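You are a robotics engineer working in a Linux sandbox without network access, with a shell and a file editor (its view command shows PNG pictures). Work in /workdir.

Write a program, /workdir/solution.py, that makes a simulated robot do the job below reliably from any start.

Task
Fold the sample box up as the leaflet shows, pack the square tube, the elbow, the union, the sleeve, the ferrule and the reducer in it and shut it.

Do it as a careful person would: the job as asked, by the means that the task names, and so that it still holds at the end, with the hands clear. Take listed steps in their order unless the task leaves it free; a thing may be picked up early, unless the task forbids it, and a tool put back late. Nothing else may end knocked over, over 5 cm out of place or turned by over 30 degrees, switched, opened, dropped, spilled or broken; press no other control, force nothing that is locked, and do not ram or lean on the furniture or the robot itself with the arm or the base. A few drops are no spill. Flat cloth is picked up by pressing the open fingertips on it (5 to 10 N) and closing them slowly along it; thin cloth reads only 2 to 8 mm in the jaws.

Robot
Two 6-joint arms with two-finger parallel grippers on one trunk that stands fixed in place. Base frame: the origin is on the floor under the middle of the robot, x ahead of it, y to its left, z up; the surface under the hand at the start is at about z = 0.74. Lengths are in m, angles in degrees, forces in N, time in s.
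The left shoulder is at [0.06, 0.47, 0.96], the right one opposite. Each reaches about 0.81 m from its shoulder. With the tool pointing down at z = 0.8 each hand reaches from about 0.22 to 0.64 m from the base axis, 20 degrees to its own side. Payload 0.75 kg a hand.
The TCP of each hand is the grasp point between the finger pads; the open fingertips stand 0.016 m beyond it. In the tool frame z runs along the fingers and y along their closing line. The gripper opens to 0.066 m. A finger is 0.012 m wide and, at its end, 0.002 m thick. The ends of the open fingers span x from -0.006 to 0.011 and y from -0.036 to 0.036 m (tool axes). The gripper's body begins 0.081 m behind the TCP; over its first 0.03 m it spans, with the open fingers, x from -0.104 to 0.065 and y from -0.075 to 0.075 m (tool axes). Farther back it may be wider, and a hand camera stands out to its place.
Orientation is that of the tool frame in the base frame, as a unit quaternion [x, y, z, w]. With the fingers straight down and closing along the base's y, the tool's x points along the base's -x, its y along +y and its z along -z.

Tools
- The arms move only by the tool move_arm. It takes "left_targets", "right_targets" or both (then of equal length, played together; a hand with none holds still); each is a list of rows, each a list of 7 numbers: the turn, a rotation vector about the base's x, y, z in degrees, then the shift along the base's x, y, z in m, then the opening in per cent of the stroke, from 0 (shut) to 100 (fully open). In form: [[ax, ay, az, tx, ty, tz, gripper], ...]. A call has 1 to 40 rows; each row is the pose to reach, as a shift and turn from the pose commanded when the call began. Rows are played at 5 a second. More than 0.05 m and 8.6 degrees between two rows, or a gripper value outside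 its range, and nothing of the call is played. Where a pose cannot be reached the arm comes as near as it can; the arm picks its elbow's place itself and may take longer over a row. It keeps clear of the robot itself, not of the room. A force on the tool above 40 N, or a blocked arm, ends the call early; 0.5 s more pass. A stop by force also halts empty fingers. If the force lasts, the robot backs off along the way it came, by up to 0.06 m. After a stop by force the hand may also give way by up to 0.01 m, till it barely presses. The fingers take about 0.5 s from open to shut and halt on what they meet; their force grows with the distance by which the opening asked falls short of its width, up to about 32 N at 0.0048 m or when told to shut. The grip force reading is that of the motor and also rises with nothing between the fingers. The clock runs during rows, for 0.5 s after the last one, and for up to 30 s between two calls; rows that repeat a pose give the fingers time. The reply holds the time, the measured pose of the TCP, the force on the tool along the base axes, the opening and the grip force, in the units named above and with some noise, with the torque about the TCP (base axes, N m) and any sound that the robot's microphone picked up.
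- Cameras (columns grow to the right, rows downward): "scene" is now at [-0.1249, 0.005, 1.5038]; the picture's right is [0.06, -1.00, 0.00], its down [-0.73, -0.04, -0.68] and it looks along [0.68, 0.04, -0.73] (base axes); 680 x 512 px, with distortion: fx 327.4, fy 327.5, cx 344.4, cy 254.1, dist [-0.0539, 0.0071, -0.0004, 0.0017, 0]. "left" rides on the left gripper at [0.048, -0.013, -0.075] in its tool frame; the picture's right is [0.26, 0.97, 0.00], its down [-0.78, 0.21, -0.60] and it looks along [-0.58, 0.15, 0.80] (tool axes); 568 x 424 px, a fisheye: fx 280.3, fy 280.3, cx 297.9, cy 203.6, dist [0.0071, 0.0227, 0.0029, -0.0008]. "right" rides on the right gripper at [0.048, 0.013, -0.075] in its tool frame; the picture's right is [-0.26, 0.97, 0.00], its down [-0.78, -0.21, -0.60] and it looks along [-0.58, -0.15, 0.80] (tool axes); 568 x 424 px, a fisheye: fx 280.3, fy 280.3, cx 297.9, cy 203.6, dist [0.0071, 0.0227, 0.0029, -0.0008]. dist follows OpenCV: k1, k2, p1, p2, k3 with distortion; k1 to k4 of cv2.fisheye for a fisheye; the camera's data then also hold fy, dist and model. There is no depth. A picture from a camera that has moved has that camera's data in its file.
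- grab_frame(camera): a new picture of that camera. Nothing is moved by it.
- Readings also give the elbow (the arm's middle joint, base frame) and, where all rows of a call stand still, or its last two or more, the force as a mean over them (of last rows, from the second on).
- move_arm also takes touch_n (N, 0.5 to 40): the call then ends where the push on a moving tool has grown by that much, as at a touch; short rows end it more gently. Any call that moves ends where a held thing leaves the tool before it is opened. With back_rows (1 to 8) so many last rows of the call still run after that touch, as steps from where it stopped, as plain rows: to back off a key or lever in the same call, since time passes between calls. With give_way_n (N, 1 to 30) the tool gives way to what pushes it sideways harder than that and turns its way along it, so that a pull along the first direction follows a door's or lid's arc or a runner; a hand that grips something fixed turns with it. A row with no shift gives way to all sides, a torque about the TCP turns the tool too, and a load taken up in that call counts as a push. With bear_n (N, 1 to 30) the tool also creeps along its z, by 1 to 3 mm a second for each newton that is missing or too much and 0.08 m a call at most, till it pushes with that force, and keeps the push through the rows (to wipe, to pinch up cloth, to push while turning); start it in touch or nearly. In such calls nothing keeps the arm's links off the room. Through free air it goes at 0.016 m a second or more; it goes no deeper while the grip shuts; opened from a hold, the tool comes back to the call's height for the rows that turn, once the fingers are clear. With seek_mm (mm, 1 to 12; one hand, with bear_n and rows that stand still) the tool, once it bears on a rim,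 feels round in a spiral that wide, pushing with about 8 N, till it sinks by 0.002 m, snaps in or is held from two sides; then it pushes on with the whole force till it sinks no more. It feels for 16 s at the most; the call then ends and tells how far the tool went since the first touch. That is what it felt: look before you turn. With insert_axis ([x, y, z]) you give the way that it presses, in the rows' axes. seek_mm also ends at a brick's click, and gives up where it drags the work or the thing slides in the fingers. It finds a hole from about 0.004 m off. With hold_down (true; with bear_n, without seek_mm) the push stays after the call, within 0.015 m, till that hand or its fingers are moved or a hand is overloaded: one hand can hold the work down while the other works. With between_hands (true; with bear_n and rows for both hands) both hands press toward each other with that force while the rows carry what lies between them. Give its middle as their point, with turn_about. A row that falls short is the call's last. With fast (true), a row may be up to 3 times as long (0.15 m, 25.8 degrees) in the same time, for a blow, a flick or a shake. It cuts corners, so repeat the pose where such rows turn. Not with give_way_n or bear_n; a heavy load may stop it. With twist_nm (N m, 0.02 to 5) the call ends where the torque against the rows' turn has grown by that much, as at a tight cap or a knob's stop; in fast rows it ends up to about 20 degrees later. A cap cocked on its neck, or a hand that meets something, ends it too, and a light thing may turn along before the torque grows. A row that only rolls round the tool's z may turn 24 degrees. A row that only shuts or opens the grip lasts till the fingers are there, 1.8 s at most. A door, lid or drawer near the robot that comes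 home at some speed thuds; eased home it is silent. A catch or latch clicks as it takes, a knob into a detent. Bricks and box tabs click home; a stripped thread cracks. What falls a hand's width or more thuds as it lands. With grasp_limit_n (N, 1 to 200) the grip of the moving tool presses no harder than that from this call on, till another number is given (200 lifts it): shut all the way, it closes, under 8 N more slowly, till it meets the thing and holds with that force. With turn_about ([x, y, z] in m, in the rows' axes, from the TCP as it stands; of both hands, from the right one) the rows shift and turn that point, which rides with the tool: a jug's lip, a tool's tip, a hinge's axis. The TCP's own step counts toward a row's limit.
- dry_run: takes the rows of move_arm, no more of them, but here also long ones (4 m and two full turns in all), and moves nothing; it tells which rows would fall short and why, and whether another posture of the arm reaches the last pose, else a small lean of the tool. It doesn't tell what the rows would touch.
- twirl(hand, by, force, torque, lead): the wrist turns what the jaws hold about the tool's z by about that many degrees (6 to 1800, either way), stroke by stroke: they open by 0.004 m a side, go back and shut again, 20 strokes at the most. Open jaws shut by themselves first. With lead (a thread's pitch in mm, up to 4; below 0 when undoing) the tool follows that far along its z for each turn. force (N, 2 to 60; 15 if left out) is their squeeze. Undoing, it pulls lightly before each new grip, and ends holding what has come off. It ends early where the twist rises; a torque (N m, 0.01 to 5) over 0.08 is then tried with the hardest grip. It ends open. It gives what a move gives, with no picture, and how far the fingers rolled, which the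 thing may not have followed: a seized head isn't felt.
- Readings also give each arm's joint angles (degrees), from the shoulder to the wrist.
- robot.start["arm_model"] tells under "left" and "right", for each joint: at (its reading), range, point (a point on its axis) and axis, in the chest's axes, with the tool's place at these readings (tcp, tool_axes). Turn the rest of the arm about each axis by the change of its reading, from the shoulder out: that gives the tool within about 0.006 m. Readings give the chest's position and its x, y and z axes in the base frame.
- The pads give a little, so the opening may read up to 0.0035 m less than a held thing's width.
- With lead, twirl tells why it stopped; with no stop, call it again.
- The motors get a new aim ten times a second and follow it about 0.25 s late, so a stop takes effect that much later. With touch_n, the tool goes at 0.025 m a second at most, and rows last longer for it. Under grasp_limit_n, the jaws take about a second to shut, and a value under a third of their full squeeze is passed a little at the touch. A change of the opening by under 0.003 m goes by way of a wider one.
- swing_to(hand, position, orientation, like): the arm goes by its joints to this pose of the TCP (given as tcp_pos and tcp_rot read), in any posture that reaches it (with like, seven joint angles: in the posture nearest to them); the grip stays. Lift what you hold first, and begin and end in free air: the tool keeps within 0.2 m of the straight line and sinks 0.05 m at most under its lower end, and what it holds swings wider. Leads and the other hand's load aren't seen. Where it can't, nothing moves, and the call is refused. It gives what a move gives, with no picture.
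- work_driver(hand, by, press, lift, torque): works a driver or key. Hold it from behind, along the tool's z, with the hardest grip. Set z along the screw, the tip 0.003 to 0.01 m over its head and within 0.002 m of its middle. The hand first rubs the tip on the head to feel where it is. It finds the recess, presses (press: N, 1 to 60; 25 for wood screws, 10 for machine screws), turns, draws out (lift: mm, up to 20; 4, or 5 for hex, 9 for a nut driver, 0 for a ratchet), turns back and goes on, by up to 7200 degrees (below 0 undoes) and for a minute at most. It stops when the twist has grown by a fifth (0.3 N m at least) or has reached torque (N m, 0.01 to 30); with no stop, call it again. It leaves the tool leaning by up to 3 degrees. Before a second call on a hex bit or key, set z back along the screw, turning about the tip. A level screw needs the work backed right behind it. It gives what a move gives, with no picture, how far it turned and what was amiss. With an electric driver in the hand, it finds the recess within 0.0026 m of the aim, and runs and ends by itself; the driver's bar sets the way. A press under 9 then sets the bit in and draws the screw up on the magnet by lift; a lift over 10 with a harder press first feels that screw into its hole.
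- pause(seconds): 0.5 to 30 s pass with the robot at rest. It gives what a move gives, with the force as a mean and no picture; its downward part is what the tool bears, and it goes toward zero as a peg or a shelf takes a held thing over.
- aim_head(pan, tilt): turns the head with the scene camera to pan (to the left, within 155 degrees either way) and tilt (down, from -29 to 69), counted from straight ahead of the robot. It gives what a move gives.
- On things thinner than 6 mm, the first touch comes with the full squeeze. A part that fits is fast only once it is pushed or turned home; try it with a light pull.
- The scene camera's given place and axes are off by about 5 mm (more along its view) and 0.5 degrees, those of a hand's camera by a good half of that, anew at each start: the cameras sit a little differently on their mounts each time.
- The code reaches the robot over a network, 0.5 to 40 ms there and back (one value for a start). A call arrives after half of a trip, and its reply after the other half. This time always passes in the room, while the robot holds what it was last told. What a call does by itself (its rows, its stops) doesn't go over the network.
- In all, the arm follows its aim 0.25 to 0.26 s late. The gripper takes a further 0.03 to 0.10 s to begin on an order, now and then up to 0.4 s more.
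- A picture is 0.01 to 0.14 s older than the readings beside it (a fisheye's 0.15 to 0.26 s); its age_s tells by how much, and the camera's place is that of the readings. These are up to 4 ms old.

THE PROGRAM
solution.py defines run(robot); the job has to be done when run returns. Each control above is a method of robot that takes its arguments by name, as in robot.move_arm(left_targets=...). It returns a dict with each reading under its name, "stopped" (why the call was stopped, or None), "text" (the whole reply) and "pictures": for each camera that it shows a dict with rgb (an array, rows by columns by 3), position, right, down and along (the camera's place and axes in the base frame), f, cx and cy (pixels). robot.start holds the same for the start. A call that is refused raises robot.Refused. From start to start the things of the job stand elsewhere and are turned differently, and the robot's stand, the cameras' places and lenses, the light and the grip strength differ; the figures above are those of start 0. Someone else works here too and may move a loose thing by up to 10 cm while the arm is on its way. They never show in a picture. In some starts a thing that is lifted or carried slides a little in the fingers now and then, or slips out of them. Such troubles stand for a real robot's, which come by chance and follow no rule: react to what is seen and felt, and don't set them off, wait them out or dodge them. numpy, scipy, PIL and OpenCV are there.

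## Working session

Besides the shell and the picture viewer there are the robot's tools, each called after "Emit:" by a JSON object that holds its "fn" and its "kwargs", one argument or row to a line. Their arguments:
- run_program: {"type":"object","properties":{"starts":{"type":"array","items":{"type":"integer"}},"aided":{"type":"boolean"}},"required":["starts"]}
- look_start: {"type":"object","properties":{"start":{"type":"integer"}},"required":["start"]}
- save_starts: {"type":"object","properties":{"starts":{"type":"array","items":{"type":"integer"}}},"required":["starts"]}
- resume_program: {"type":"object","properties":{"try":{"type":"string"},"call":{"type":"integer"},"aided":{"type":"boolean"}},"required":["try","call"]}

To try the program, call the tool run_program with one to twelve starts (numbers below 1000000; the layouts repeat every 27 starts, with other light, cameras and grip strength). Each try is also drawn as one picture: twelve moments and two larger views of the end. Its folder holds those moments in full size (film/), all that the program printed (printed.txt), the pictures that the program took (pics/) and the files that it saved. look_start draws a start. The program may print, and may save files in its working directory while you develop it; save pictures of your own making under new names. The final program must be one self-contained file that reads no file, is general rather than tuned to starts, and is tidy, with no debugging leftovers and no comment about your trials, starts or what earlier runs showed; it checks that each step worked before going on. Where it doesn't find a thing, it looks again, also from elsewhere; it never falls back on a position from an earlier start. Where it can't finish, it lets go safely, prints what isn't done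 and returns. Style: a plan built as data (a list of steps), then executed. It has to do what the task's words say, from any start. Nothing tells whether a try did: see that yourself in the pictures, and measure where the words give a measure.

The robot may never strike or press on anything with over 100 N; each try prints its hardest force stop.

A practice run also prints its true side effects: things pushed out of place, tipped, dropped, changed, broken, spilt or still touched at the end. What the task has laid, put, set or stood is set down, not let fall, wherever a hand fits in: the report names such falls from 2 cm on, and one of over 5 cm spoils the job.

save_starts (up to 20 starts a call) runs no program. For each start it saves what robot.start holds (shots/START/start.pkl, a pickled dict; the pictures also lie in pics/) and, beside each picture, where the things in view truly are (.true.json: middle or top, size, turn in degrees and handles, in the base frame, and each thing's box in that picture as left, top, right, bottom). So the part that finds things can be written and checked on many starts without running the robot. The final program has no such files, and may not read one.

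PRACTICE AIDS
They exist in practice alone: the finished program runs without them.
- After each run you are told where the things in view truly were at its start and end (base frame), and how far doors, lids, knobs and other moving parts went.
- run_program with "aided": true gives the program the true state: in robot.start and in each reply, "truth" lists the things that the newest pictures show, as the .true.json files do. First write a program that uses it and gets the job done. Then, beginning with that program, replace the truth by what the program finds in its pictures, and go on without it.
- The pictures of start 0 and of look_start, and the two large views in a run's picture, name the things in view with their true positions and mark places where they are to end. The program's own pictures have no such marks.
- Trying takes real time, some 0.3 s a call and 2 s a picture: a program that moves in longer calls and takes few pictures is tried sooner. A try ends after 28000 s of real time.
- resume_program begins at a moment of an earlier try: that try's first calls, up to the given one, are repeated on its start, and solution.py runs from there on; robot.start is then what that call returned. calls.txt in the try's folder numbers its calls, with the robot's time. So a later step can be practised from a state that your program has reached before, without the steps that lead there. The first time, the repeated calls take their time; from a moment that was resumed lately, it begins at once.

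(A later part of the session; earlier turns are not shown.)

```bash
cd /workdir && for d in runs/098_start*; do echo $d $(head -1 $d/printed.txt); grep -E '^(7|8|9|10|11|14|15|23) |stopped' $d/log.txt | sed 's/Rside [0-9/]* //; s/Lside [0-9/]* //' | cut -c1-170 | grep -E 'S |REF|^14|stopped|DISP'; done
```

```text
runs/098_start1026 mode 0
  [270 move_arm] stopped in row 2 (right hand): the held thing left the tool
11 302 [259 0.81 Rfe 91/91 Rbe 94/92 Lside 86/86] REFUSED rocks 5 clicks 2 [302 0.90 front 88/90 top 75/90 inner 98/90]
14 390 [378 0.89 flap 12/17] [390 0.90 flap 53/55]
15 422 S [396 0.80] S [402 0.82] [413 0.76 ERR 7mm -0deg t3 back 23 lid -4/-0] [422 0.87 back 29 lid 1/1]
runs/098_start123 mode 0
  [263 move_arm] stopped in row 1 (right hand): the force on the tool passed its limit at 40 N 
  [291 move_arm] stopped in row 2 (left hand): the held thing left the tool
11 323 [271 0.89 front 16/15 top 53/71 inner 20/1] S [277 0.84] [283 0.85] REFUSED rocks 5 clicks 2 [323 0.88 front 91/90 top 75/89 inner 99/90]
14 436 [424 0.90 flap 15/18] [436 0.90 flap 53/56]
15 468 S [442 0.84] S [448 0.79] [459 0.83 ERR 5mm -1deg t3 back 23 lid -4/-0] [468 0.87 back 29 lid 0/1]
runs/098_start124 mode 1
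8 200 S [182 0.87 Lfe 92/90 Lbe 90/93] DISPLACED S [189 0.85] [200 0.90 Rbe 88/91]
9 238 S [206 0.84] DISPLACED S [213 0.84] [227 0.90 front 14/14] [238 0.90 front 7/7 top 52/54]
10 262 S [244 0.83 Lside 88/86] DISPLACED S [251 0.82] [262 0.88 top 80/85]
11 308 S [268 0.80] DISPLACED S [275 0.81] [281 0.85] rocks 2 clicks 2 [308 0.88 front 91/90 top 76/89 inner 97/90]
14 428 [416 0.92 flap 14/17] [428 0.91 flap 51/57]
15 460 S [434 0.83] S [440 0.83] [451 0.81 ERR 4mm 1deg t3 back 24 lid -4/-0] [460 0.88 back 29 lid 1/2]
runs/098_start2000 mode 2
  [226 move_arm] stopped in row 2 (left hand): the held thing left the tool
14 368 S [340 0.87] [356 0.89 flap 17/17] [368 0.89 flap 54/57]
15 400 S [374 0.81] S [380 0.80] [391 0.81 ERR 8mm -1deg t3 back 21 lid -2/-0] [400 0.88 back 28 lid 2/2]
runs/098_start2001 mode 0
  [240 move_arm] stopped in row 3 (right hand): the held thing left the tool
  [242 move_arm] stopped in row 2 (right hand): the held thing left the tool
  [243 move_arm] stopped in row 3 (right hand): the held thing left the tool
11 265 [230 0.83 Rfe 90/90 Rbe 93/92 Lside 86/86] REFUSED REFUSED REFUSED rocks 3 clicks 2 [265 0.88 front 88/90 top 76/89 inner 100/90]
14 361 S [333 0.80] [349 0.89 flap 17/16] [361 0.87 flap 58/56]
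15 393 S [367 0.80] S [373 0.82] [384 0.75 ERR 5mm -0deg t3 back 21 lid -2/-0] [393 0.85 back 27 lid 3/2]
runs/098_start2002 mode 1
8 199 S [181 0.86 Rfe 90/91 Rbe 91/91] DISPLACED S [188 0.86] [199 0.88 Lbe 91/91]
9 237 S [205 0.84] DISPLACED S [212 0.85] [226 0.88 front 15/15] [237 0.91 front 9/7 top 51/56]
10 261 S [243 0.88 Rside 87/85] DISPLACED S [250 0.85 Lside 86/86] [261 0.91 top 78/85]
11 307 S [267 0.84] DISPLACED S [274 0.87] [280 0.82] rocks 2 clicks 2 [307 0.87 front 89/90 top 73/88 inner 101/91]
14 405 [393 0.89 flap 17/16] [405 0.89 flap 54/56]
15 437 S [411 0.79] S [417 0.82] [428 0.79 ERR 3mm 0deg t3 top 73/96 back 22 lid -3/-0] [437 0.84 back 28 lid 2/1]
runs/098_start2003 mode 2
  [177 move_arm] stopped in row 21 (right hand): the held thing left the tool
14 351 [339 0.90 flap 15/18] [351 0.87 flap 54/57]
15 383 S [357 0.79] S [363 0.78] [374 0.82 ERR 4mm 1deg t3 back 23 lid -4/-0] [383 0.89 back 29 lid 2/2]
runs/098_start2004 mode 0
14 389 S [361 0.85] [377 0.90 flap 17/16] [389 0.93 flap 53/57]
15 421 S [395 0.80] S [401 0.80] [412 0.82 ERR 4mm -1deg t3 back 21 lid -3/-0] [421 0.90 back 29 lid 1/2]
runs/098_start2005 mode 1
8 199 S [181 0.89 Lfe 91/90 Lbe 91/92] DISPLACED S [188 0.88] [199 0.90 Rbe 89/91]
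9 237 S [205 0.87] DISPLACED S [212 0.87] [226 0.91 front 13/13] [237 0.93 front 8/7 top 50/56]
10 261 S [243 0.82 Lside 86/86] DISPLACED S [250 0.81 Rside 84/85] [261 0.87 top 79/85]
11 307 S [267 0.82] DISPLACED S [274 0.79] [280 0.84] rocks 2 clicks 2 [307 0.87 front 90/90 top 72/91 inner 103/88]
14 409 S [381 0.82] [397 0.90 flap 16/19] [409 0.89 flap 52/55]
15 441 S [415 0.79] S [421 0.82] [432 0.84 ERR 3mm -1deg t3 back 19 lid 3/6] [441 0.90 back 29 lid 4/5]
runs/098_start2006 mode 2
  [187 move_arm] stopped in row 21 (right hand): the held thing left the tool
14 375 [363 0.89 flap 15/17] [375 0.89 flap 54/55]
15 407 S [381 0.78] S [387 0.80] [398 0.80 ERR 4mm 0deg t3 back 21 lid 1/6] [407 0.86 back 28 lid 5/6]
runs/098_start2007 mode 0
  [247 move_arm] stopped in row 2 (left hand): the held thing left the tool
11 287 [236 0.83 Lfe 92/90 Lbe 90/91] REFUSED rocks 7 clicks 0 [287 0.87 front 90/88 top 66/82 inner 85/66]
14 407 [395 0.89 flap 15/18] [407 0.87 flap 52/56]
15 439 S [413 0.76] S [419 0.78] [430 0.84 inner 74/100 back 19 lid -1/-1] [439 0.87 back 33 lid 4/5]
runs/098_start26 mode 2
  [226 move_arm] stopped in row 2 (left hand): the held thing left the tool
14 364 [352 0.91 flap 16/18] [364 0.91 flap 54/57]
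15 396 S [370 0.80] S [376 0.79] [387 0.82 ERR 5mm -0deg t3 back 21 lid -2/-0] [396 0.87 back 29 lid 2/3]
```

```bash
cd /workdir; ls; wc -l src/*; ls runs | tail -5; cat src/y_plan.py; cat src/z_run.py
```

```text
exp
keep
pics
runs
shots
solution.py
src
start0
tools
   164 src/a_geom.py
   184 src/b_arm.py
   219 src/c_box.py
   161 src/d_rig.py
    52 src/e_calib.py
   213 src/f_parts.py
    68 src/f_track.py
   577 src/g_job.py
   194 src/h_pack.py
    73 src/y_plan.py
    10 src/z_run.py
  1915 total
098_start2004
098_start2005
098_start2006
098_start2007
098_start26


# ---------------------------------------------------------------- the plan

class Step:
    """One step of the plan: the action with its arguments, where the box has to lie for it, and how it leaves the creases.

    The sum of the first few folds (checked tells how many) has to show in the pictures to within slack degrees. Panels
    that come in pairs are on the side that the action's first argument gives. The leeway for the place holds for the first try.
    """

    def __init__(self, title, action, *arguments, place=None, leeway=1, folds=(), checked=1, slack=15):
        self.title, self.action, self.arguments, self.place, self.leeway = title, action, arguments, place, leeway
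        self.folds, self.checked, self.slack = dict(folds), checked, slack

    def made(self, job):
        """Measures the creases and tells whether they are as this step should leave them."""
        folds = {job.named(name, *self.arguments[:1] or [0]): angle for name, angle in self.folds.items()}
        job.track(folds)
        return abs(sum(job.box.angles[name] - folds[name] for name in list(folds)[:self.checked])) < self.slack

    def attempt(self, job, again):
        if again and job.box:
            job.let_go()
            job.stand_by(job.front, job.rear)
            if self.folds and self.made(job):
                return
            if not self.folds:
                job.track()
                job.survey()
        if self.place:
            job.slide(*self.place, leeway=1 if again else self.leeway)
        self.action(job, *self.arguments)
        if self.folds and not self.made(job):
            raise Trouble("the fold is not as it should be")


TRAY = (0.405, 0.02)
SIDE = {"side": 88, "front ear": -30, "back ear": -30}
PLAN = [
    Step("measure the flat box", Job.calibrate),
    Step("find the parts", Packer.survey),
    Step("make room for folding", Packer.clear),
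    Step("stand the far side wall up", Job.fold_side, FAR, place=(0.367, 0.1), folds=SIDE),
    Step("stand the near side wall up", Job.fold_side, NEAR, place=(0.413, 0, 0.176, -0.055), folds=SIDE),
    Step("fold the far front ear in", Job.fold_ear, FAR, FRONT, place=TRAY, folds={"front ear": 90}, slack=20),
    Step("fold the near front ear in", Job.fold_ear, NEAR, FRONT, place=TRAY, leeway=3, folds={"front ear": 90}, slack=20),
    Step("fold the far back ear in", Job.fold_ear, FAR, BACK, place=TRAY, leeway=2.5, folds={"back ear": 90}, slack=20),
    Step("fold the near back ear in", Job.fold_ear, NEAR, BACK, place=TRAY, leeway=3, folds={"back ear": 90}, slack=20),
    Step("bend the inner wall up", Job.start_inner, place=TRAY, leeway=1.4, folds={"top": 55, "front": 6}, slack=25),
    Step("crease the inner wall", Job.crease_inner, place=TRAY, leeway=3, folds={"top": 85}, slack=17),
    Step("roll the front wall over the ears", Job.roll_front, place=TRAY, leeway=3,
         folds={"front": 90, "top": 90, "inner": 90}, slack=8),
    Step("stand the far wing up", Job.fold_wing, FAR, place=(0.38, 0.075), folds={"wing": 94}),
    Step("stand the near wing up", Job.fold_wing, NEAR, place=(0.402, 0.1, 0.168, 0.234), folds={"wing": 94}),
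    Step("crease the lid's flap", Job.fold_flap, place=(0.41, 0.1, 0, 0.228), folds={"flap": 58}, slack=20),
    Step("stand the back wall up", Job.raise_back, place=(0.35, 0, 0.07), folds={"back": 30, "lid": 4}, checked=2),
    Step("find the parts again", Packer.survey),
    *(Step(f"pack the {name}", Packer.pack, name) for name in KINDS),
    Step("shut the lid", Job.shut_lid, folds={"back": 90, "lid": 90, "flap": 88}, checked=2, slack=6),
]
TRIES = 4


def carry_out(job, step):
    """Tells whether a step was done within some tries."""
    for attempt in range(TRIES):
        try:
            step.attempt(job, again=attempt > 0)
            return True
        except (Trouble, job.rig.robot.Refused) as trouble:
            print(f"{step.title}: {trouble}")
    return False


def run(robot):
    job = Packer(robot)
    for index, step in enumerate(PLAN):
        if not carry_out(job, step):
            print("Not done:", "; ".join(step.title for step in PLAN[index:]))
            break
    carry_out(job, Step("let go", Packer.let_go))
    carry_out(job, Step("take the hands away", Job.park))
```

```bash
cd /workdir; cat src/g_job.py
```

```text
# ---------------------------------------------------------------- hand poses

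def springs_to(angle):
    """Where a crease comes to rest that was folded this far."""
    return 0.6 * max(angle - 15, 0)


def jaws(arm, place, closing, tilt=0.0, lean=0.0):
    """Tool axes with the jaws closing along a level direction, the hand tilted out that way and leant toward its arm."""
    ahead = np.cross(Z, closing)
    ahead = ahead * np.sign(ahead @ (place - arm.shoulder))
    return rot(np.cross(Z, closing) * np.radians(tilt)) @ leaning(bearing(ahead), lean)


def least_lean(arm, place):
    """How far the hand has to lean to reach a place on the table with some room to spare."""
    return np.degrees(np.arcsin(np.clip((np.linalg.norm((place - arm.shoulder)[:2]) - 0.55) / 0.2, 0, 1)))


def fingertip_at(point, axes, side, gap, facing=Z):
    """The tool pose that puts one fingertip, the one toward side (None for both), on a point of a surface."""
    finger = 0 if side is None else np.sign(axes[:, 1] @ side)
    corner = TIP + X * 0.005 * np.clip(-8 * axes[:, 0] @ facing, -1, 1) + Y * finger * gap / 2
    return frame(point - axes @ corner, axes)


def raised(pose, height):
    return frame(Z * height) @ pose


class Arc:
    """Way points for the finger that turns a panel of some width about its crease, from lying flat toward out.

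    The hand tilts out by the three tilts as the panel passes 10, 45 and 80 degrees. It pushes at radius from the crease.
    """

    def __init__(self, arm, hinge, out, width, lean=0.0, tilts=(6, 14, 14), radius=None):
        self.arm, self.hinge, self.out, self.width, self.lean, self.tilts = arm, hinge, out, width, lean, tilts
        self.radius, self.tip = radius or width - 0.013, None

    def way(self, degrees, radius=None, turning=0.0, down=0.0, press=0.0):
        """The forces are square to the panel, downward and along the panel."""
        along = self.out * np.cos(np.radians(degrees)) + Z * np.sin(np.radians(degrees))
        behind = self.out * np.sin(np.radians(degrees)) - Z * np.cos(np.radians(degrees))
        axes = jaws(self.arm, self.hinge, self.out, np.interp(degrees, (10, 45, 80), self.tilts), np.interp(degrees, (30, 100), (0, self.lean)))
        gap = np.interp(degrees, (95, 135), (STROKE, 0.025))
        point = self.hinge + along * (radius or self.radius) + behind * CARD / 2
        return Way(fingertip_at(point, axes, self.out, gap), gap, -behind * turning - Z * down - along * press)

    def rock(self, degrees, off, press=0.0, down=0.0, nip=0.0):
        """Puts one fingertip on the panel's edge and the other on the card inside the crease, both off outward by off.

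        Below 0 degrees the first one is on the table and the second is still in the air.
        """
        angle = np.radians(degrees)
        outer = self.width * (self.out * np.cos(angle) + Z * max(np.sin(angle), 0)) - Z * CARD / 2
        across = outer - self.out * (self.width - STROKE) - Z * (CARD / 2 + self.width * max(-np.sin(angle), 0))
        axes = jaws(self.arm, self.hinge, self.out, -np.degrees(np.arctan2(across[2], across @ self.out)))
        gap = min(np.linalg.norm(across), STROKE)
        self.tip = self.hinge + outer + self.out * off
        return Way(fingertip_at(self.tip, axes, self.out, gap, axes[:, 2]), gap - nip, -self.out * press - Z * down)

    def miss(self):
        """How far the outer fingertip is from where the last rocking way point puts it."""
        pose = self.arm.pose
        return apply(pose, TIP + Y * np.sign(pose[:3, 1] @ self.out) * self.arm.gap / 2) - self.tip


# ---------------------------------------------------------------- the job

FAR, NEAR, FRONT, BACK = 1, -1, -1, 1


class Job:
    """The folding and packing. Places on the box are given as u (away from the robot), v (toward the lid) and height."""

    def __init__(self, robot):
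        self.rig = Rig(robot)
        self.box = self.table = self.flip = self.front = self.rear = None

    def at(self, u, v, z=0.0):
        return apply(self.box.pose, (self.flip * u, v, z))

    def toward(self, u, v, z=0.0):
        return self.box.pose[:3, :3] @ (self.flip * u, v, z)

    def named(self, panel, u):
        return panel if panel in PANELS else panel + "-+"[self.flip * u > 0]

    def park(self):
        """Takes both hands out of the head camera's view of the table."""
        self.rig.play({arm: self.route(arm, frame((0.3, 0.46 * arm.sign, 1.05), leaning(0, 0)), STROKE, 0.24)
                       for arm in self.rig.arms.values()}, rest=2)

    def calibrate(self):
        """Finds the flat blank and uses it as the pattern by which arms and cameras are calibrated."""
        rig = self.rig
        for arm in rig.arms.values():
            rig.swing(arm, rig.posture(arm, frame((0.3, 0.46 * arm.sign, 1.05), leaning(0, 0))))
        rig.note(rig.robot.aim_head(pan=0, tilt=55))
        rig.scene_error = np.eye(4)
        pose = find_box(rig.look("scene"), Box(frame((0.4, 0, TABLE + CARD / 2))), range(0, 360, 3))
        if pose is None:
            raise Trouble("the flat box was not found")
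        pictures = {side: [] for side in rig.arms}
        for x, y, z, yaw, lean, roll in VIEWS:
            rig.play({arm: rig.glide(arm, rig.posture(arm, frame((x, y * arm.sign + pose[1, 3] / 2, z),
                                                                 leaning(yaw * arm.sign, lean, roll * arm.sign))))
                      for arm in rig.arms.values()}, rest=2)
            for side in rig.arms:
                pictures[side].append(rig.look(side))
        self.park()
        scene = rig.look("scene")
        again = find_box(scene, Box(pose), range(-9, 10, 3))
        if again is None or apart(pose, again)[0] > 0.008 or apart(pose, again)[1] > 4:
            raise Trouble("the flat box was moved")
        pose, counts = fit_arms(rig.arms, pictures, pose)
        seen, _, share = fit_view(scene, Box(pose), (6, 4, 3, 2, 2))
        if min(counts.values()) < 4 or share < 0.6:
            raise Trouble("the arms could not be calibrated")
        rig.scene_error, self.box = pose @ inverse(seen), Box(pose)
        scene.pose = rig.scene_error @ scene.pose
        self.table = find_table(scene)
        self.flip = 1 if pose[1, 1] > 0 else -1
        self.front, self.rear = (rig.arms[side] for side in ("right", "left")[::self.flip])

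    def lifted(self, arm, pose, gap, height):
        """A tool pose raised till the hand is this high over the table and clear of the box, and leant if it is too far then."""
        hand, tops = apply(pose, hand_skin(gap)), self.box.surface() if self.box else np.zeros((1, 3))
        over = tops[:, 2] + 0.018 - hand[:, 2:] - 2 * np.maximum(cdist(hand[:, :2], tops[:, :2]) - 0.015, 0)
        pose = raised(pose, max(over.max(), TABLE + height - hand[:, 2].min(), 0))
        for _ in range(20):
            if np.linalg.norm(pose[:3, 3] - 0.2 * pose[:3, 2] - arm.shoulder) > 0.585:
                pose = turn(np.cross(pose[:3, 3] - arm.shoulder, Z), 2, pose[:3, 3]) @ pose
        return pose

    def route(self, arm, pose, gap, height, via=()):
        """Rows that go up, across and down to a pose, with the fingertips at least this high over the table on the way."""
        rig = self.rig

        def lifted(pose, gap):
            return self.lifted(arm, pose, gap, height)

        if arm.lost:
            rig.move(arm, [Way(raised(lifted(arm.goal, arm.opening), 0.02))], 0.1)
            with suppress(rig.robot.Refused):
                rig.swing(arm, arm.q)
        first, last, routes = lifted(arm.goal, arm.opening), lifted(pose, gap), []
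        for aside in (0, 0.05, 0.1):
            shift = frame(Y * arm.sign * aside)
            rows = rig.trace(arm, [Way(first)] + [Way(shift @ first)] * bool(aside), 0.12)
            for stop in [*via, shift @ last]:
                across = rig.glide(arm, rig.posture(arm, lifted(stop, gap), rows[-1][0]), gap, rows[-1][0])
                rows += [(arm.solve(lifted(arm.true_pose(q), gap), q)[0], *rest) for q, *rest in across]
            routes.append(rows + rig.trace(arm, [Way(last)] * bool(aside) + [Way(pose, gap)], 0.12, rows[-1]))
            if rig.room(arm, routes[-1]) > min(0.02, rig.room(arm, [routes[-1][0], routes[-1][-1]]) - 0.003):
                return routes[-1]
        return max(routes, key=lambda rows: rig.room(arm, rows))

    def travel(self, arm, pose, gap, height=0.09, via=()):
        """Takes a hand to a pose. The other one makes room first, unless it holds the work."""
        rig, other = self.rig, self.rig.other(arm)
        for _ in range(3):
            if not other.push.any() and rig.room(arm, [(rig.posture(arm, at), gap, 0) for at in (pose, self.lifted(arm, pose, gap, height))]) < 0.04:
                rig.play({other: self.route(other, frame(Y * other.sign * 0.08) @ other.goal, other.opening, height)}, rest=0)
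        rig.play({arm: self.route(arm, pose, gap, height, via)})

    def stand_by(self, *arms, height=0.09):
        """Takes hands back to where their cameras overlook the box."""
        tracks = {}
        for arm in arms:
            other = self.rig.other(arm)
            v = -0.16 if arm is self.front else 0.2
            if other.push.any() and arm is self.rear:
                v = max(v, apply(inverse(self.box.pose), other.goal[:3, 3])[1] + 0.17)
            place = self.at(-0.05, v, 0.15)
            pose = frame(place, leaning(bearing(self.at(0, 0) - place) - 15 * arm.sign, 5))
            tracks[arm] = self.route(arm, self.lifted(arm, pose, STROKE, height), STROKE, height)
        self.rig.play(tracks, rest=2)
        for arm in arms:
            arm.lost |= apart(arm.pose, arm.goal)[0] > 0.012

    def track(self, folds=(), spans=(24, 16, 10, 6, 3, 2)):
        """Measures the box with all cameras, and looks for it all over the table if it isn't where it was."""
        pictures, folds = [self.rig.look(camera) for camera in ("scene", "left", "right")], dict(folds)
        box, share = fit_creases(pictures, self.box, folds, spans)
        pose = find_box(pictures[0], box, range(-60, 61, 3)) if share < 0.7 else None
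        if pose is not None:
            box, share = max((box, share), fit_creases(pictures, Box(pose, self.box.angles), folds, spans), key=lambda fit: fit[1])
        if share < 0.5:
            raise Trouble("the box does not look as it should")
        self.box = box

    def release(self):
        """Ends all pressing and pinching."""
        self.rig.squeeze = FULL_SQUEEZE
        for arm in self.rig.arms.values():
            if arm.push.any() or arm.opening < max(arm.gap - 0.002, 0.02):
                self.rig.move(arm, [Way(arm.goal), Way(arm.goal, np.clip(arm.gap + 0.012, 0.025, STROKE))], rest=2)

    def press(self, arm, u, v, gap=STROKE, lean=35, force=14):
        """Holds the card down with both fingertips."""
        place = self.at(u, v, CARD / 2)
        pose = fingertip_at(place, jaws(arm, place, self.toward(1, 0), 0, lean), None, gap)
        self.travel(arm, raised(pose, 0.012), gap)
        self.rig.move(arm, [Way(pose), Way(pose, push=-Z * force)], 0.03)

    def shove(self, target, height):
        """Presses on the card with both shut hands and carries it toward a pose."""
        def touch(arm, spot, pose):
            place = apply(pose, spot)
            return fingertip_at(place, leaning(bearing(place - arm.shoulder), max(least_lean(arm, place), 10)), None, 0)

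        def awkward(arm, spot):
            places = [apply(pose, spot) for pose in (self.box.pose, target)]
            return (sum(max(least_lean(arm, place) - 20, 0) / 100 + 8 * max(0.32 - place[0], 0) for place in places)
                    + abs(spot[0]) - abs(spot[1]))

        rig, flat = self.rig, self.box.angles["front"] + self.box.angles["top"] < 10
        spots = {arm: min((np.array([u, v, CARD / 2]) for u in np.linspace(-1, 1, 5) * (0.065 if flat else 0.03) for v in along),
                          key=lambda spot: awkward(arm, spot))
                 for arm, along in ((self.front, (-0.11, -0.15) if flat else (-0.02,)), (self.rear, (0.11, 0.17) if flat else (0.21,)))}
        distance, angle = apart(self.box.pose, target)
        count = int(max(distance / 0.01, angle / 2.5)) + 1
        rig.play({arm: self.route(arm, raised(touch(arm, spot, self.box.pose), 0.008), 0, height) for arm, spot in spots.items()})
        rig.play({arm: rig.trace(arm, [Way(touch(arm, spot, self.box.pose), push=-Z * 5)], 0.025) for arm, spot in spots.items()})
        tracks = {}
        for arm, spot in spots.items():
            drag = 2.5 * unit(apply(target, spot) - apply(self.box.pose, spot)) - Z * 5
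            ways = [Way(touch(arm, spot, blend(self.box.pose, target, step / count)), push=drag) for step in range(count + 1)]
            end = ways[-1].pose
            tracks[arm] = rig.trace(arm, ways + [ways[-1], Way(end, push=-Z * 5), Way(end), Way(raised(end, 0.03))], 0.1)
        rig.play(tracks)
        self.box.pose = blend(self.box.pose, target, 0.85)

    def square(self, x, y, inset=0.0):
        """The pose of a box that lies square, at x or as far in from the table's edge as inset, and y toward its front."""
        return frame((max(x, self.table[0, 0] + inset), y * self.front.sign, TABLE + CARD / 2)) @ turn(Z, 90 - 90 * self.flip)

    def slide(self, x, y, inset=0.0, v=0.0, leeway=1.0):
        """Slides the box into place, unless it is there to within leeway times the usual limits. It has to be truest at v."""
        target, overshoot = self.square(x, y, inset), 1.15
        for attempt in range(10):
            distance, angle = apart(self.box.pose, target)
            if max(abs(self.at(0, v)[0] - target[0, 3]) / 0.007, distance / 0.014, angle / 3.5) < (1 if attempt else leeway):
                return self.stand_by(self.front, self.rear) if attempt else None
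            overshoot += 0.5 * (distance < 0.007)
            self.shove(blend(self.box.pose, target, min(overshoot, 0.09 / distance, 18 / angle)), 0.01 if attempt else 0.09)
            self.track(spans=(40, 28, 18, 10, 6, 3, 2))
        raise Trouble("the box could not be slid into place")

    def feel(self, arc, ways, direction):
        """Moves in touch with the work, and corrects the arc's place in one direction by how far the finger is held off."""
        self.rig.move(arc.arm, ways, 0.03, rest=2)
        change = direction @ arc.miss()
        arc.hinge = arc.hinge + direction * change
        return change

    def meet_edge(self, arc, down):
        """Draws a finger over the table toward a flat panel, and tells whether its edge stops it."""
        for _ in range(2):
            self.feel(arc, [arc.rock(-6, 0.01, down=down + 1)], Z)
        self.feel(arc, [arc.rock(-6, 0, down + 2.5, down)], arc.out)
        return any(self.feel(arc, [arc.rock(-6, 0, down + 1.5, down)], arc.out) > -0.0035 for _ in range(2))

    def pry_edge(self, arc, last):
        """Rocks the hand over onto its other finger, pinches, and tells whether the edge comes along up to an angle."""
< truncated lines 270-333 >
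...0 else "back ear", u)
        self.hold_wall(other, 0.101 * u, 0.055 if v < 0 else -0.036)
        tilt = np.clip(least_lean(arm, self.at(0.135 * u, 0.1 * v)) - 10, 0, 10)
        axes, height, wall = jaws(arm, self.at(0, 0), self.toward(1, 0), -tilt, 27), 0.027, 0.103

        def way(degrees):
            cos, sin = np.cos(np.radians(degrees)), np.sin(np.radians(degrees))
            clear = np.interp(degrees, (0, 90, 130), (0.014, 0.004, 0.002))
            across = wall - 0.034 * sin + clear * cos
            gap = max(wall + 0.01 - across, 0.006)
            return Way(fingertip_at(self.at(u * across, v * (0.0722 + 0.034 * cos + clear * sin), height), axes, self.toward(-u, 0), gap), gap)

        first = min(self.box.angles[name], 60) - 22
        self.travel(arm, way(first).pose, way(first).gap)
        squeeze = fingertip_at(self.at(u * (wall + CARD / 2), v * 0.044, height), axes, self.toward(u, 0), 0.008)
        self.rig.move(arm, [way(a) for a in np.linspace(first, 150, 11)[1:]] + [Way(squeeze, 0.008)], 0.05, rest=3)
        self.rig.move(arm, [way(a) for a in (150, 125, 100, 75)], 0.06)
        self.release()
        self.stand_by(arm, other)

    def slanted_finger(self, u, v, z, tilt, push=(0, 0, 0)):
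        """The way point that puts the front hand's lower fingertip on a place, with the hand tilted toward the robot."""
        tip, near = self.at(u, v, z), self.toward(-1, 0)
        return Way(fingertip_at(tip, jaws(self.front, tip, near, tilt), near, STROKE), STROKE, push)

    def under_inner(self, crease, radius, degrees, force=0.0):
        """The way point at which the inner wall's near edge rests on the slanted finger, at radius from a crease."""
        cos, sin = np.cos(np.radians(degrees)), np.sin(np.radians(degrees))
        return self.slanted_finger(-0.084, crease - radius * cos - 0.01, max(radius * sin - 0.012, 0.002), 50, force * self.toward(0.4, sin, cos))

    def open_front(self):
        """Tips the box so that a finger gets under its front from the side, and bends that up till it stays off the table."""
        rig, front, rear = self.rig, self.front, self.rear
        self.hold_wall(rear, -0.101, 0.03)
        hold = rear.goal
        self.travel(front, self.slanted_finger(-0.104, -0.21, 0.003, 38).pose, STROKE)
        rig.move(rear, [Way(raised(hold, 0.024))], rest=2)
        rig.move(front, [self.slanted_finger(-0.104, -0.165, 0.003, 38), self.under_inner(-0.0746, 0.08, 0)], 0.05)
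        rig.move(rear, [Way(hold, 0, -Z * 4)])
        rig.move(front, [self.under_inner(-0.0746, 0.08, a, 1) for a in (15, 28, 41)], 0.04, rest=2)
        rig.move(front, [self.under_inner(-0.0746, 0.08, a) for a in (25, 0)] + [self.under_inner(-0.2, 0, 0)])
        self.release()
        self.stand_by(front, rear)
        self.track({"front": 14})
        if self.box.angles["front"] < 9:
            raise Trouble("the front stays on the table")

    def start_inner(self):
        """Bends the inner wall up with the front wall held flat. Pushed close to its two creases, it gives at the outer one."""
        rig, front, rear = self.rig, self.front, self.rear
        if self.box.angles["front"] < 10:
            self.open_front()
        clear, place = self.under_inner(-0.2, 0, 0), self.at(-0.003, -0.106, CARD / 2)
        pin = fingertip_at(place, jaws(rear, place, self.toward(1, 0), 0, 45), None, 0)
        self.travel(front, clear.pose, STROKE)
        rig.move(front, [self.under_inner(-0.1288, 0.026, 0)], 0.04)
        self.travel(rear, raised(pin, 0.014), 0)
        rig.play({rear: rig.trace(rear, [Way(raised(pin, 0.007)), Way(pin, 0, self.toward(-1.5, 0, -9)), Way(pin, 0, self.toward(-1.5, 0, -14))], 0.02),
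                  front: rig.trace(front, [self.under_inner(-0.1288, 0.026, 0, force) for force in (0, 0, 1, 2, 3)], 0.02)})
        rig.move(front, [self.under_inner(-0.1288, 0.026, a, 3) for a in range(40, 116, 15)], 0.035, rest=2)
        rig.move(front, [self.under_inner(-0.1288, 0.026, a) for a in (90, 60, 30)] + [clear])
        self.release()
        self.stand_by(front, rear)

    def crease_inner(self):
        self.press(self.rear, 0, 0.045, 0.02, 42)
        self.fold_over(Arc(self.front, self.at(0, -0.131), self.toward(0, -1), 0.054), 45, 170, 3)

    def roll_front(self):
        """Stands the front wall up with one finger, while the other rolls the inner wall over the ears."""
        self.press(self.rear, 0, 0.045, 0.02, 42, 15)
        self.track()
        self.rig.clicks = 0
        arm, out, u, now = self.front, self.toward(0, -1), 0.012, self.box.angles["front"]
        arc = Arc(arm, self.at(u, -0.0746), out, 0.055, tilts=(35, 35, 45))

        def grip(degrees):
            corner = self.at(u, -0.0746 - 0.0542 * np.cos(np.radians(degrees)), 0.0542 * np.sin(np.radians(degrees)))
            axes = jaws(arm, corner, out, -degrees / 6)
            return fingertip_at(corner - 0.03 * axes[:, 2], axes, None, 0)

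        def span(outer, inner, inward, down=0.0):
            """Puts the fingertips on two places, each given as distance inside the wall's crease and height."""
            across = np.subtract(inner, outer)
            axes, gap = jaws(arm, arc.hinge, out, np.degrees(np.arctan2(across[1], across[0]))), np.linalg.norm(across)
            return Way(fingertip_at(self.at(u, outer[0] - 0.0746, outer[1]), axes, out, gap), gap, -out * inward - Z * down)

        if now < 13:
            self.travel(arm, grip(0), 0.04)
            self.rig.move(arm, [Way(grip(0), 0.008), Way(grip(0), 0)], rest=3)
            self.rig.move(arm, [Way(grip(a), 0, Z * 2) for a in (15, 30, 45)] + [Way(grip(25), 0)], 0.04)
            self.rig.move(arm, [Way(arm.goal, STROKE), arc.way(4, 0.07)], 0.05)
        else:
            self.travel(arm, arc.way(max(now - 25, 4), 0.07).pose, STROKE)
        ways = [arc.way(a, 0.042, 2 * (a > 10)) for a in (6, 20, 35, 50, 65) if a > now - 25]
        ways += [span(outer, np.add(outer, STROKE * 0.707), 2) for outer in ((-0.006, 0.042), (-0.002, 0.042))]
        self.rig.move(arm, ways, 0.035)
        self.rig.move(arm, [span((-0.002, 0.042), (0.028, 0.072), 2)], rest=3)
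        ways = []
        for share in np.linspace(0, 1, 8):
            down, radius = np.radians(-10 + 95 * share), 0.03 + 0.005 * share
            ways.append(span((-0.002 + 0.001 * share, max(0.041 - 0.028 * share, 0.02)),
                             (0.002 + 0.003 * share + radius * np.cos(down), 0.055 - radius * np.sin(down)), 2 - 2 * share, 2 * np.cos(down)))
        self.rig.steer(arm, ways)
        self.seat_tabs(u)
        self.stand_by(arm, self.rear)

    def seat_tabs(self, u):
        """Squeezes the double wall and rocks the jaws, till the inner wall's tabs click into their slots.

        Rocking outward lifts tabs that drag on the floor, rocking inward draws them down.
        """
        rig, arm, out = self.rig, self.front, self.toward(0, -1)

        def pinch(tilt, width, gap):
            place = self.at(u, -0.0754 + width / 2, 0.014)
            return Way(fingertip_at(place, jaws(arm, place, out, tilt), None, 0), gap)

        width = arm.gap
        for _ in range(7):
            if rig.clicks >= 2:
                break
            first, last = (-6, 10) if width > 0.009 else (4, -9)
            rig.move(arm, [pinch(first, width, width + 0.005)])
            rig.move(arm, [pinch(first, width, 0)], rest=2)
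            rig.move(arm, [pinch(last, 0.006, 0)], 0.04)
            width = arm.gap
            rig.move(arm, [pinch(last, width, width + 0.005)])
        rig.move(arm, [pinch(3, width, 0.04)])

    def fold_wing(self, u):
        self.press(self.front, -0.018 * u, 0.156, 0.045, 45)
        arc = Arc(self.rear, self.at(0.0975 * u, 0.238), self.toward(u, 0), 0.0465, 25)
        self.fold_over(arc, self.box.angles[self.named("wing", u)], 174, 5)

    def open_flap(self):
        """Tips the lid by a wing so that a finger gets under its flap, and bends that up till it stays off the table."""
        rig, front, rear = self.rig, self.front, self.rear
        arc = Arc(rear, self.at(-0.066, 0.2705), self.toward(0, 1), 0.0465, tilts=(40, 40, 40), radius=0.028)
        self.hold_wall(front, -0.0975, 0.198, 0.026, -14)
        hold = front.goal
        self.travel(rear, arc.way(4, 0.068).pose, STROKE)
        rig.move(front, [Way(raised(hold, 0.022))], rest=2)
        rig.move(rear, [arc.way(7)], 0.05)
        rig.move(front, [Way(hold, 0, -Z * 6)])
        rig.move(rear, [arc.way(a, turning=1) for a in (25, 45)], 0.04, rest=2)
        rig.move(rear, [arc.way(10), arc.way(5, 0.07)])
        self.release()
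        self.stand_by(front, rear)
        self.track({"flap": 16})

    def fold_flap(self):
        if self.box.angles["flap"] < 8:
            self.open_flap()
        self.press(self.front, 0, 0.165, 0.02, 45)
        self.fold_over(Arc(self.rear, self.at(0, 0.2705), self.toward(0, 1), 0.0465, 0, (6, 14, 32)), self.box.angles["flap"], 112)

    def on_lid(self, panel, distance, back, lid, flap=0.0):
        """A point on the outside of the lid or its flap, and the way that it faces, with their creases at these angles."""
        pose = self.box.changed({"back": back, "lid": lid, "flap": flap}).frames()[panel]
        return apply(pose, PANELS[panel][1] + Y * distance - Z * CARD / 2), -pose[:3, 2]

    def rear_finger(self, point, tilt, gap, push=(0, 0, 0)):
        """The way point that puts the rear hand's leading finger on a point, with the other one behind and below it."""
        return Way(fingertip_at(point, jaws(self.rear, point, self.toward(0, 1), tilt), self.toward(0, -1), gap), gap, push)

    def under_lid(self, degrees):
        """The way point from which the rear hand holds the lid's end up at this angle, on the back of its finger."""
        tilt = np.interp(degrees, (30, 75), (35, 45))
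        slope = np.radians(max(degrees, 113 - tilt))
        end = self.on_lid("lid", 0.142, min(degrees, 90), max(degrees - 90, 0))[0]
        return self.rear_finger(end - 0.022 * self.toward(0, np.cos(slope), np.sin(slope)), tilt, 0)

    def swing_lid(self, last):
        """Gets the rear hand under the lid's end and pushes it up to an angle."""
        first = np.clip(self.box.angles["back"] + self.box.angles["lid"] - 10, 11, last)
        self.travel(self.rear, frame(self.toward(0, 0.045)) @ self.under_lid(first).pose, 0)
        self.rig.move(self.rear, [self.under_lid(a) for a in np.linspace(first, last, 14)], 0.09)

    def lift_lid(self):
        """Carries the flat lid off the table by its flap."""
        def pinch(back, tilt, gap, pull=0.0):
            point = self.on_lid("flap", 0.024, back, back / 6, 90 - tilt - back * 7 / 6)[0]
            return Way(fingertip_at(point, jaws(self.rear, point, self.toward(0, 1), tilt), None, 0), gap, pull * unit(point - self.at(0, 0.0746)))

        self.travel(self.rear, pinch(0, 22, 0).pose, STROKE)
        self.rig.move(self.rear, [pinch(0, 22, 0.008), pinch(0, 22, 0)], rest=3)
        self.rig.move(self.rear, [pinch(a, 22 - a / 2, 0, 2) for a in np.linspace(0, 60, 8)], 0.06)
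        self.rig.move(self.rear, [pinch(a, 22 - a, 0) for a in np.linspace(50, 20, 4)] + [pinch(20, 2, STROKE)], 0.08)
        self.box.angles |= {"back": 35, "lid": 0}
        self.stand_by(self.rear)
        self.box.angles["back"] = 0
        self.track({"back": 19, "lid": 0})

    def lid_is_up(self):
        """Tells whether there is room for a finger under the lid's end."""
        return self.box.corners()["flap"][0, 2] > TABLE + 0.035

    def raise_back(self):
        """Stands the back wall up, while the front hand holds the tray by its front wall."""
        place = self.at(0.03, -0.0724, 0.024)
        hold = fingertip_at(place, jaws(self.front, place, self.toward(0, -1), 4), None, 0)
        self.travel(self.front, hold, 0.04)
        self.rig.move(self.front, [Way(hold, 0.012), Way(hold, 0), Way(hold, 0, -Z * 2)], rest=3)
        if not self.lid_is_up():
            self.lift_lid()
        if not self.lid_is_up():
            raise Trouble("the lid stays on the table")
        self.swing_lid(112)
        self.rig.move(self.rear, [self.under_lid(a) for a in np.linspace(112, 28, 8)] + [Way(frame(self.toward(0, 0.045)) @ self.under_lid(28).pose)], 0.12)
        self.box.angles |= {"back": 32, "lid": 6}
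        self.release()
        self.stand_by(self.front, self.rear)

    def shut_lid(self):
        """The rear hand brings the lid down and backs the box; the front one first stops it and then bends the flap in."""
        rig, front, rear, flap = self.rig, self.front, self.rear, self.box.angles["flap"]

        def span(lid, distance=0.055, back=0.0, down=0.0):
            point = self.on_lid("lid", distance, 90, lid)[0]
            across = (self.at(0, 0.076) - point) @ self.toward(0, 1)
            return self.rear_finger(point, np.degrees(np.arccos(np.clip(across / 0.062, 0.707, 1))), 0.062, self.toward(0, -back, -down))

        def both_tips(point, facing, off=0.0, force=0.0):
            return Way(fingertip_at(point + facing * off, jaws(front, point, self.toward(1, 0), 0, 45), None, 0.05, facing), 0.05, -facing * force)

        def bend(lid, degrees, distance, off=0.0, force=0.0):
            return both_tips(*self.on_lid("flap", distance, 90, lid, degrees), off, force)

        wall = self.at(0, -0.0754, 0.035), self.toward(0, -1)
        self.travel(front, both_tips(*wall, 0.035).pose, 0.05)
        rig.move(front, [both_tips(*wall, 0.001)], 0.05)
        self.swing_lid(100)
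        rig.move(rear, [span(a, s) for a, s in ((18, 0.11), (26, 0.085), (34, 0.06), (42, 0.055), (50, 0.055), (56, 0.055))], 0.06)
        rig.move(front, [both_tips(*wall, 0.06), Way(frame(self.toward(0, -0.03)) @ bend(56, flap, 0.036, 0.025).pose), bend(56, flap, 0.036, 0.012)], 0.1)
        rig.play({front: rig.trace(front, [bend(56, a, 0.036, force=2) for a in np.linspace(flap, 120, 7)], 0.05),
                  rear: rig.trace(rear, [span(56), span(56, back=1), span(56, back=2)], 0.05)})
        rig.play({front: rig.trace(front, [bend(a, 120, r, force=2) for a, r in zip(np.linspace(58, 78, 8), np.linspace(0.036, 0.014, 8))], 0.08),
                  rear: rig.trace(rear, [span(a, back=2, down=2) for a in np.linspace(58, 78, 8)], 0.08)})
        rig.move(front, [Way(frame(self.toward(0, -0.03, 0.005)) @ front.goal), Way(frame(self.toward(0, -0.03, 0.04)) @ front.goal),
                         both_tips(*self.on_lid("lid", 0.125, 90, 78), 0.015)], 0.08)
        rig.play({front: rig.trace(front, [both_tips(*self.on_lid("lid", 0.125, 90, a), force=f) for a, f in ((78, 0), (84, 2), (90, 3), (90, 3.5))], 0.04),
                  rear: rig.trace(rear, [span(a) for a in (78, 78, 78, 84, 90)], 0.04)}, rest=3)
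        rig.play({arm: rig.trace(arm, [Way(arm.goal), Way(frame(self.toward(0, 0.008 * (arm is rear), 0.03)) @ arm.goal)], 0.03) for arm in (front, rear)})
        self.stand_by(front, rear)
```

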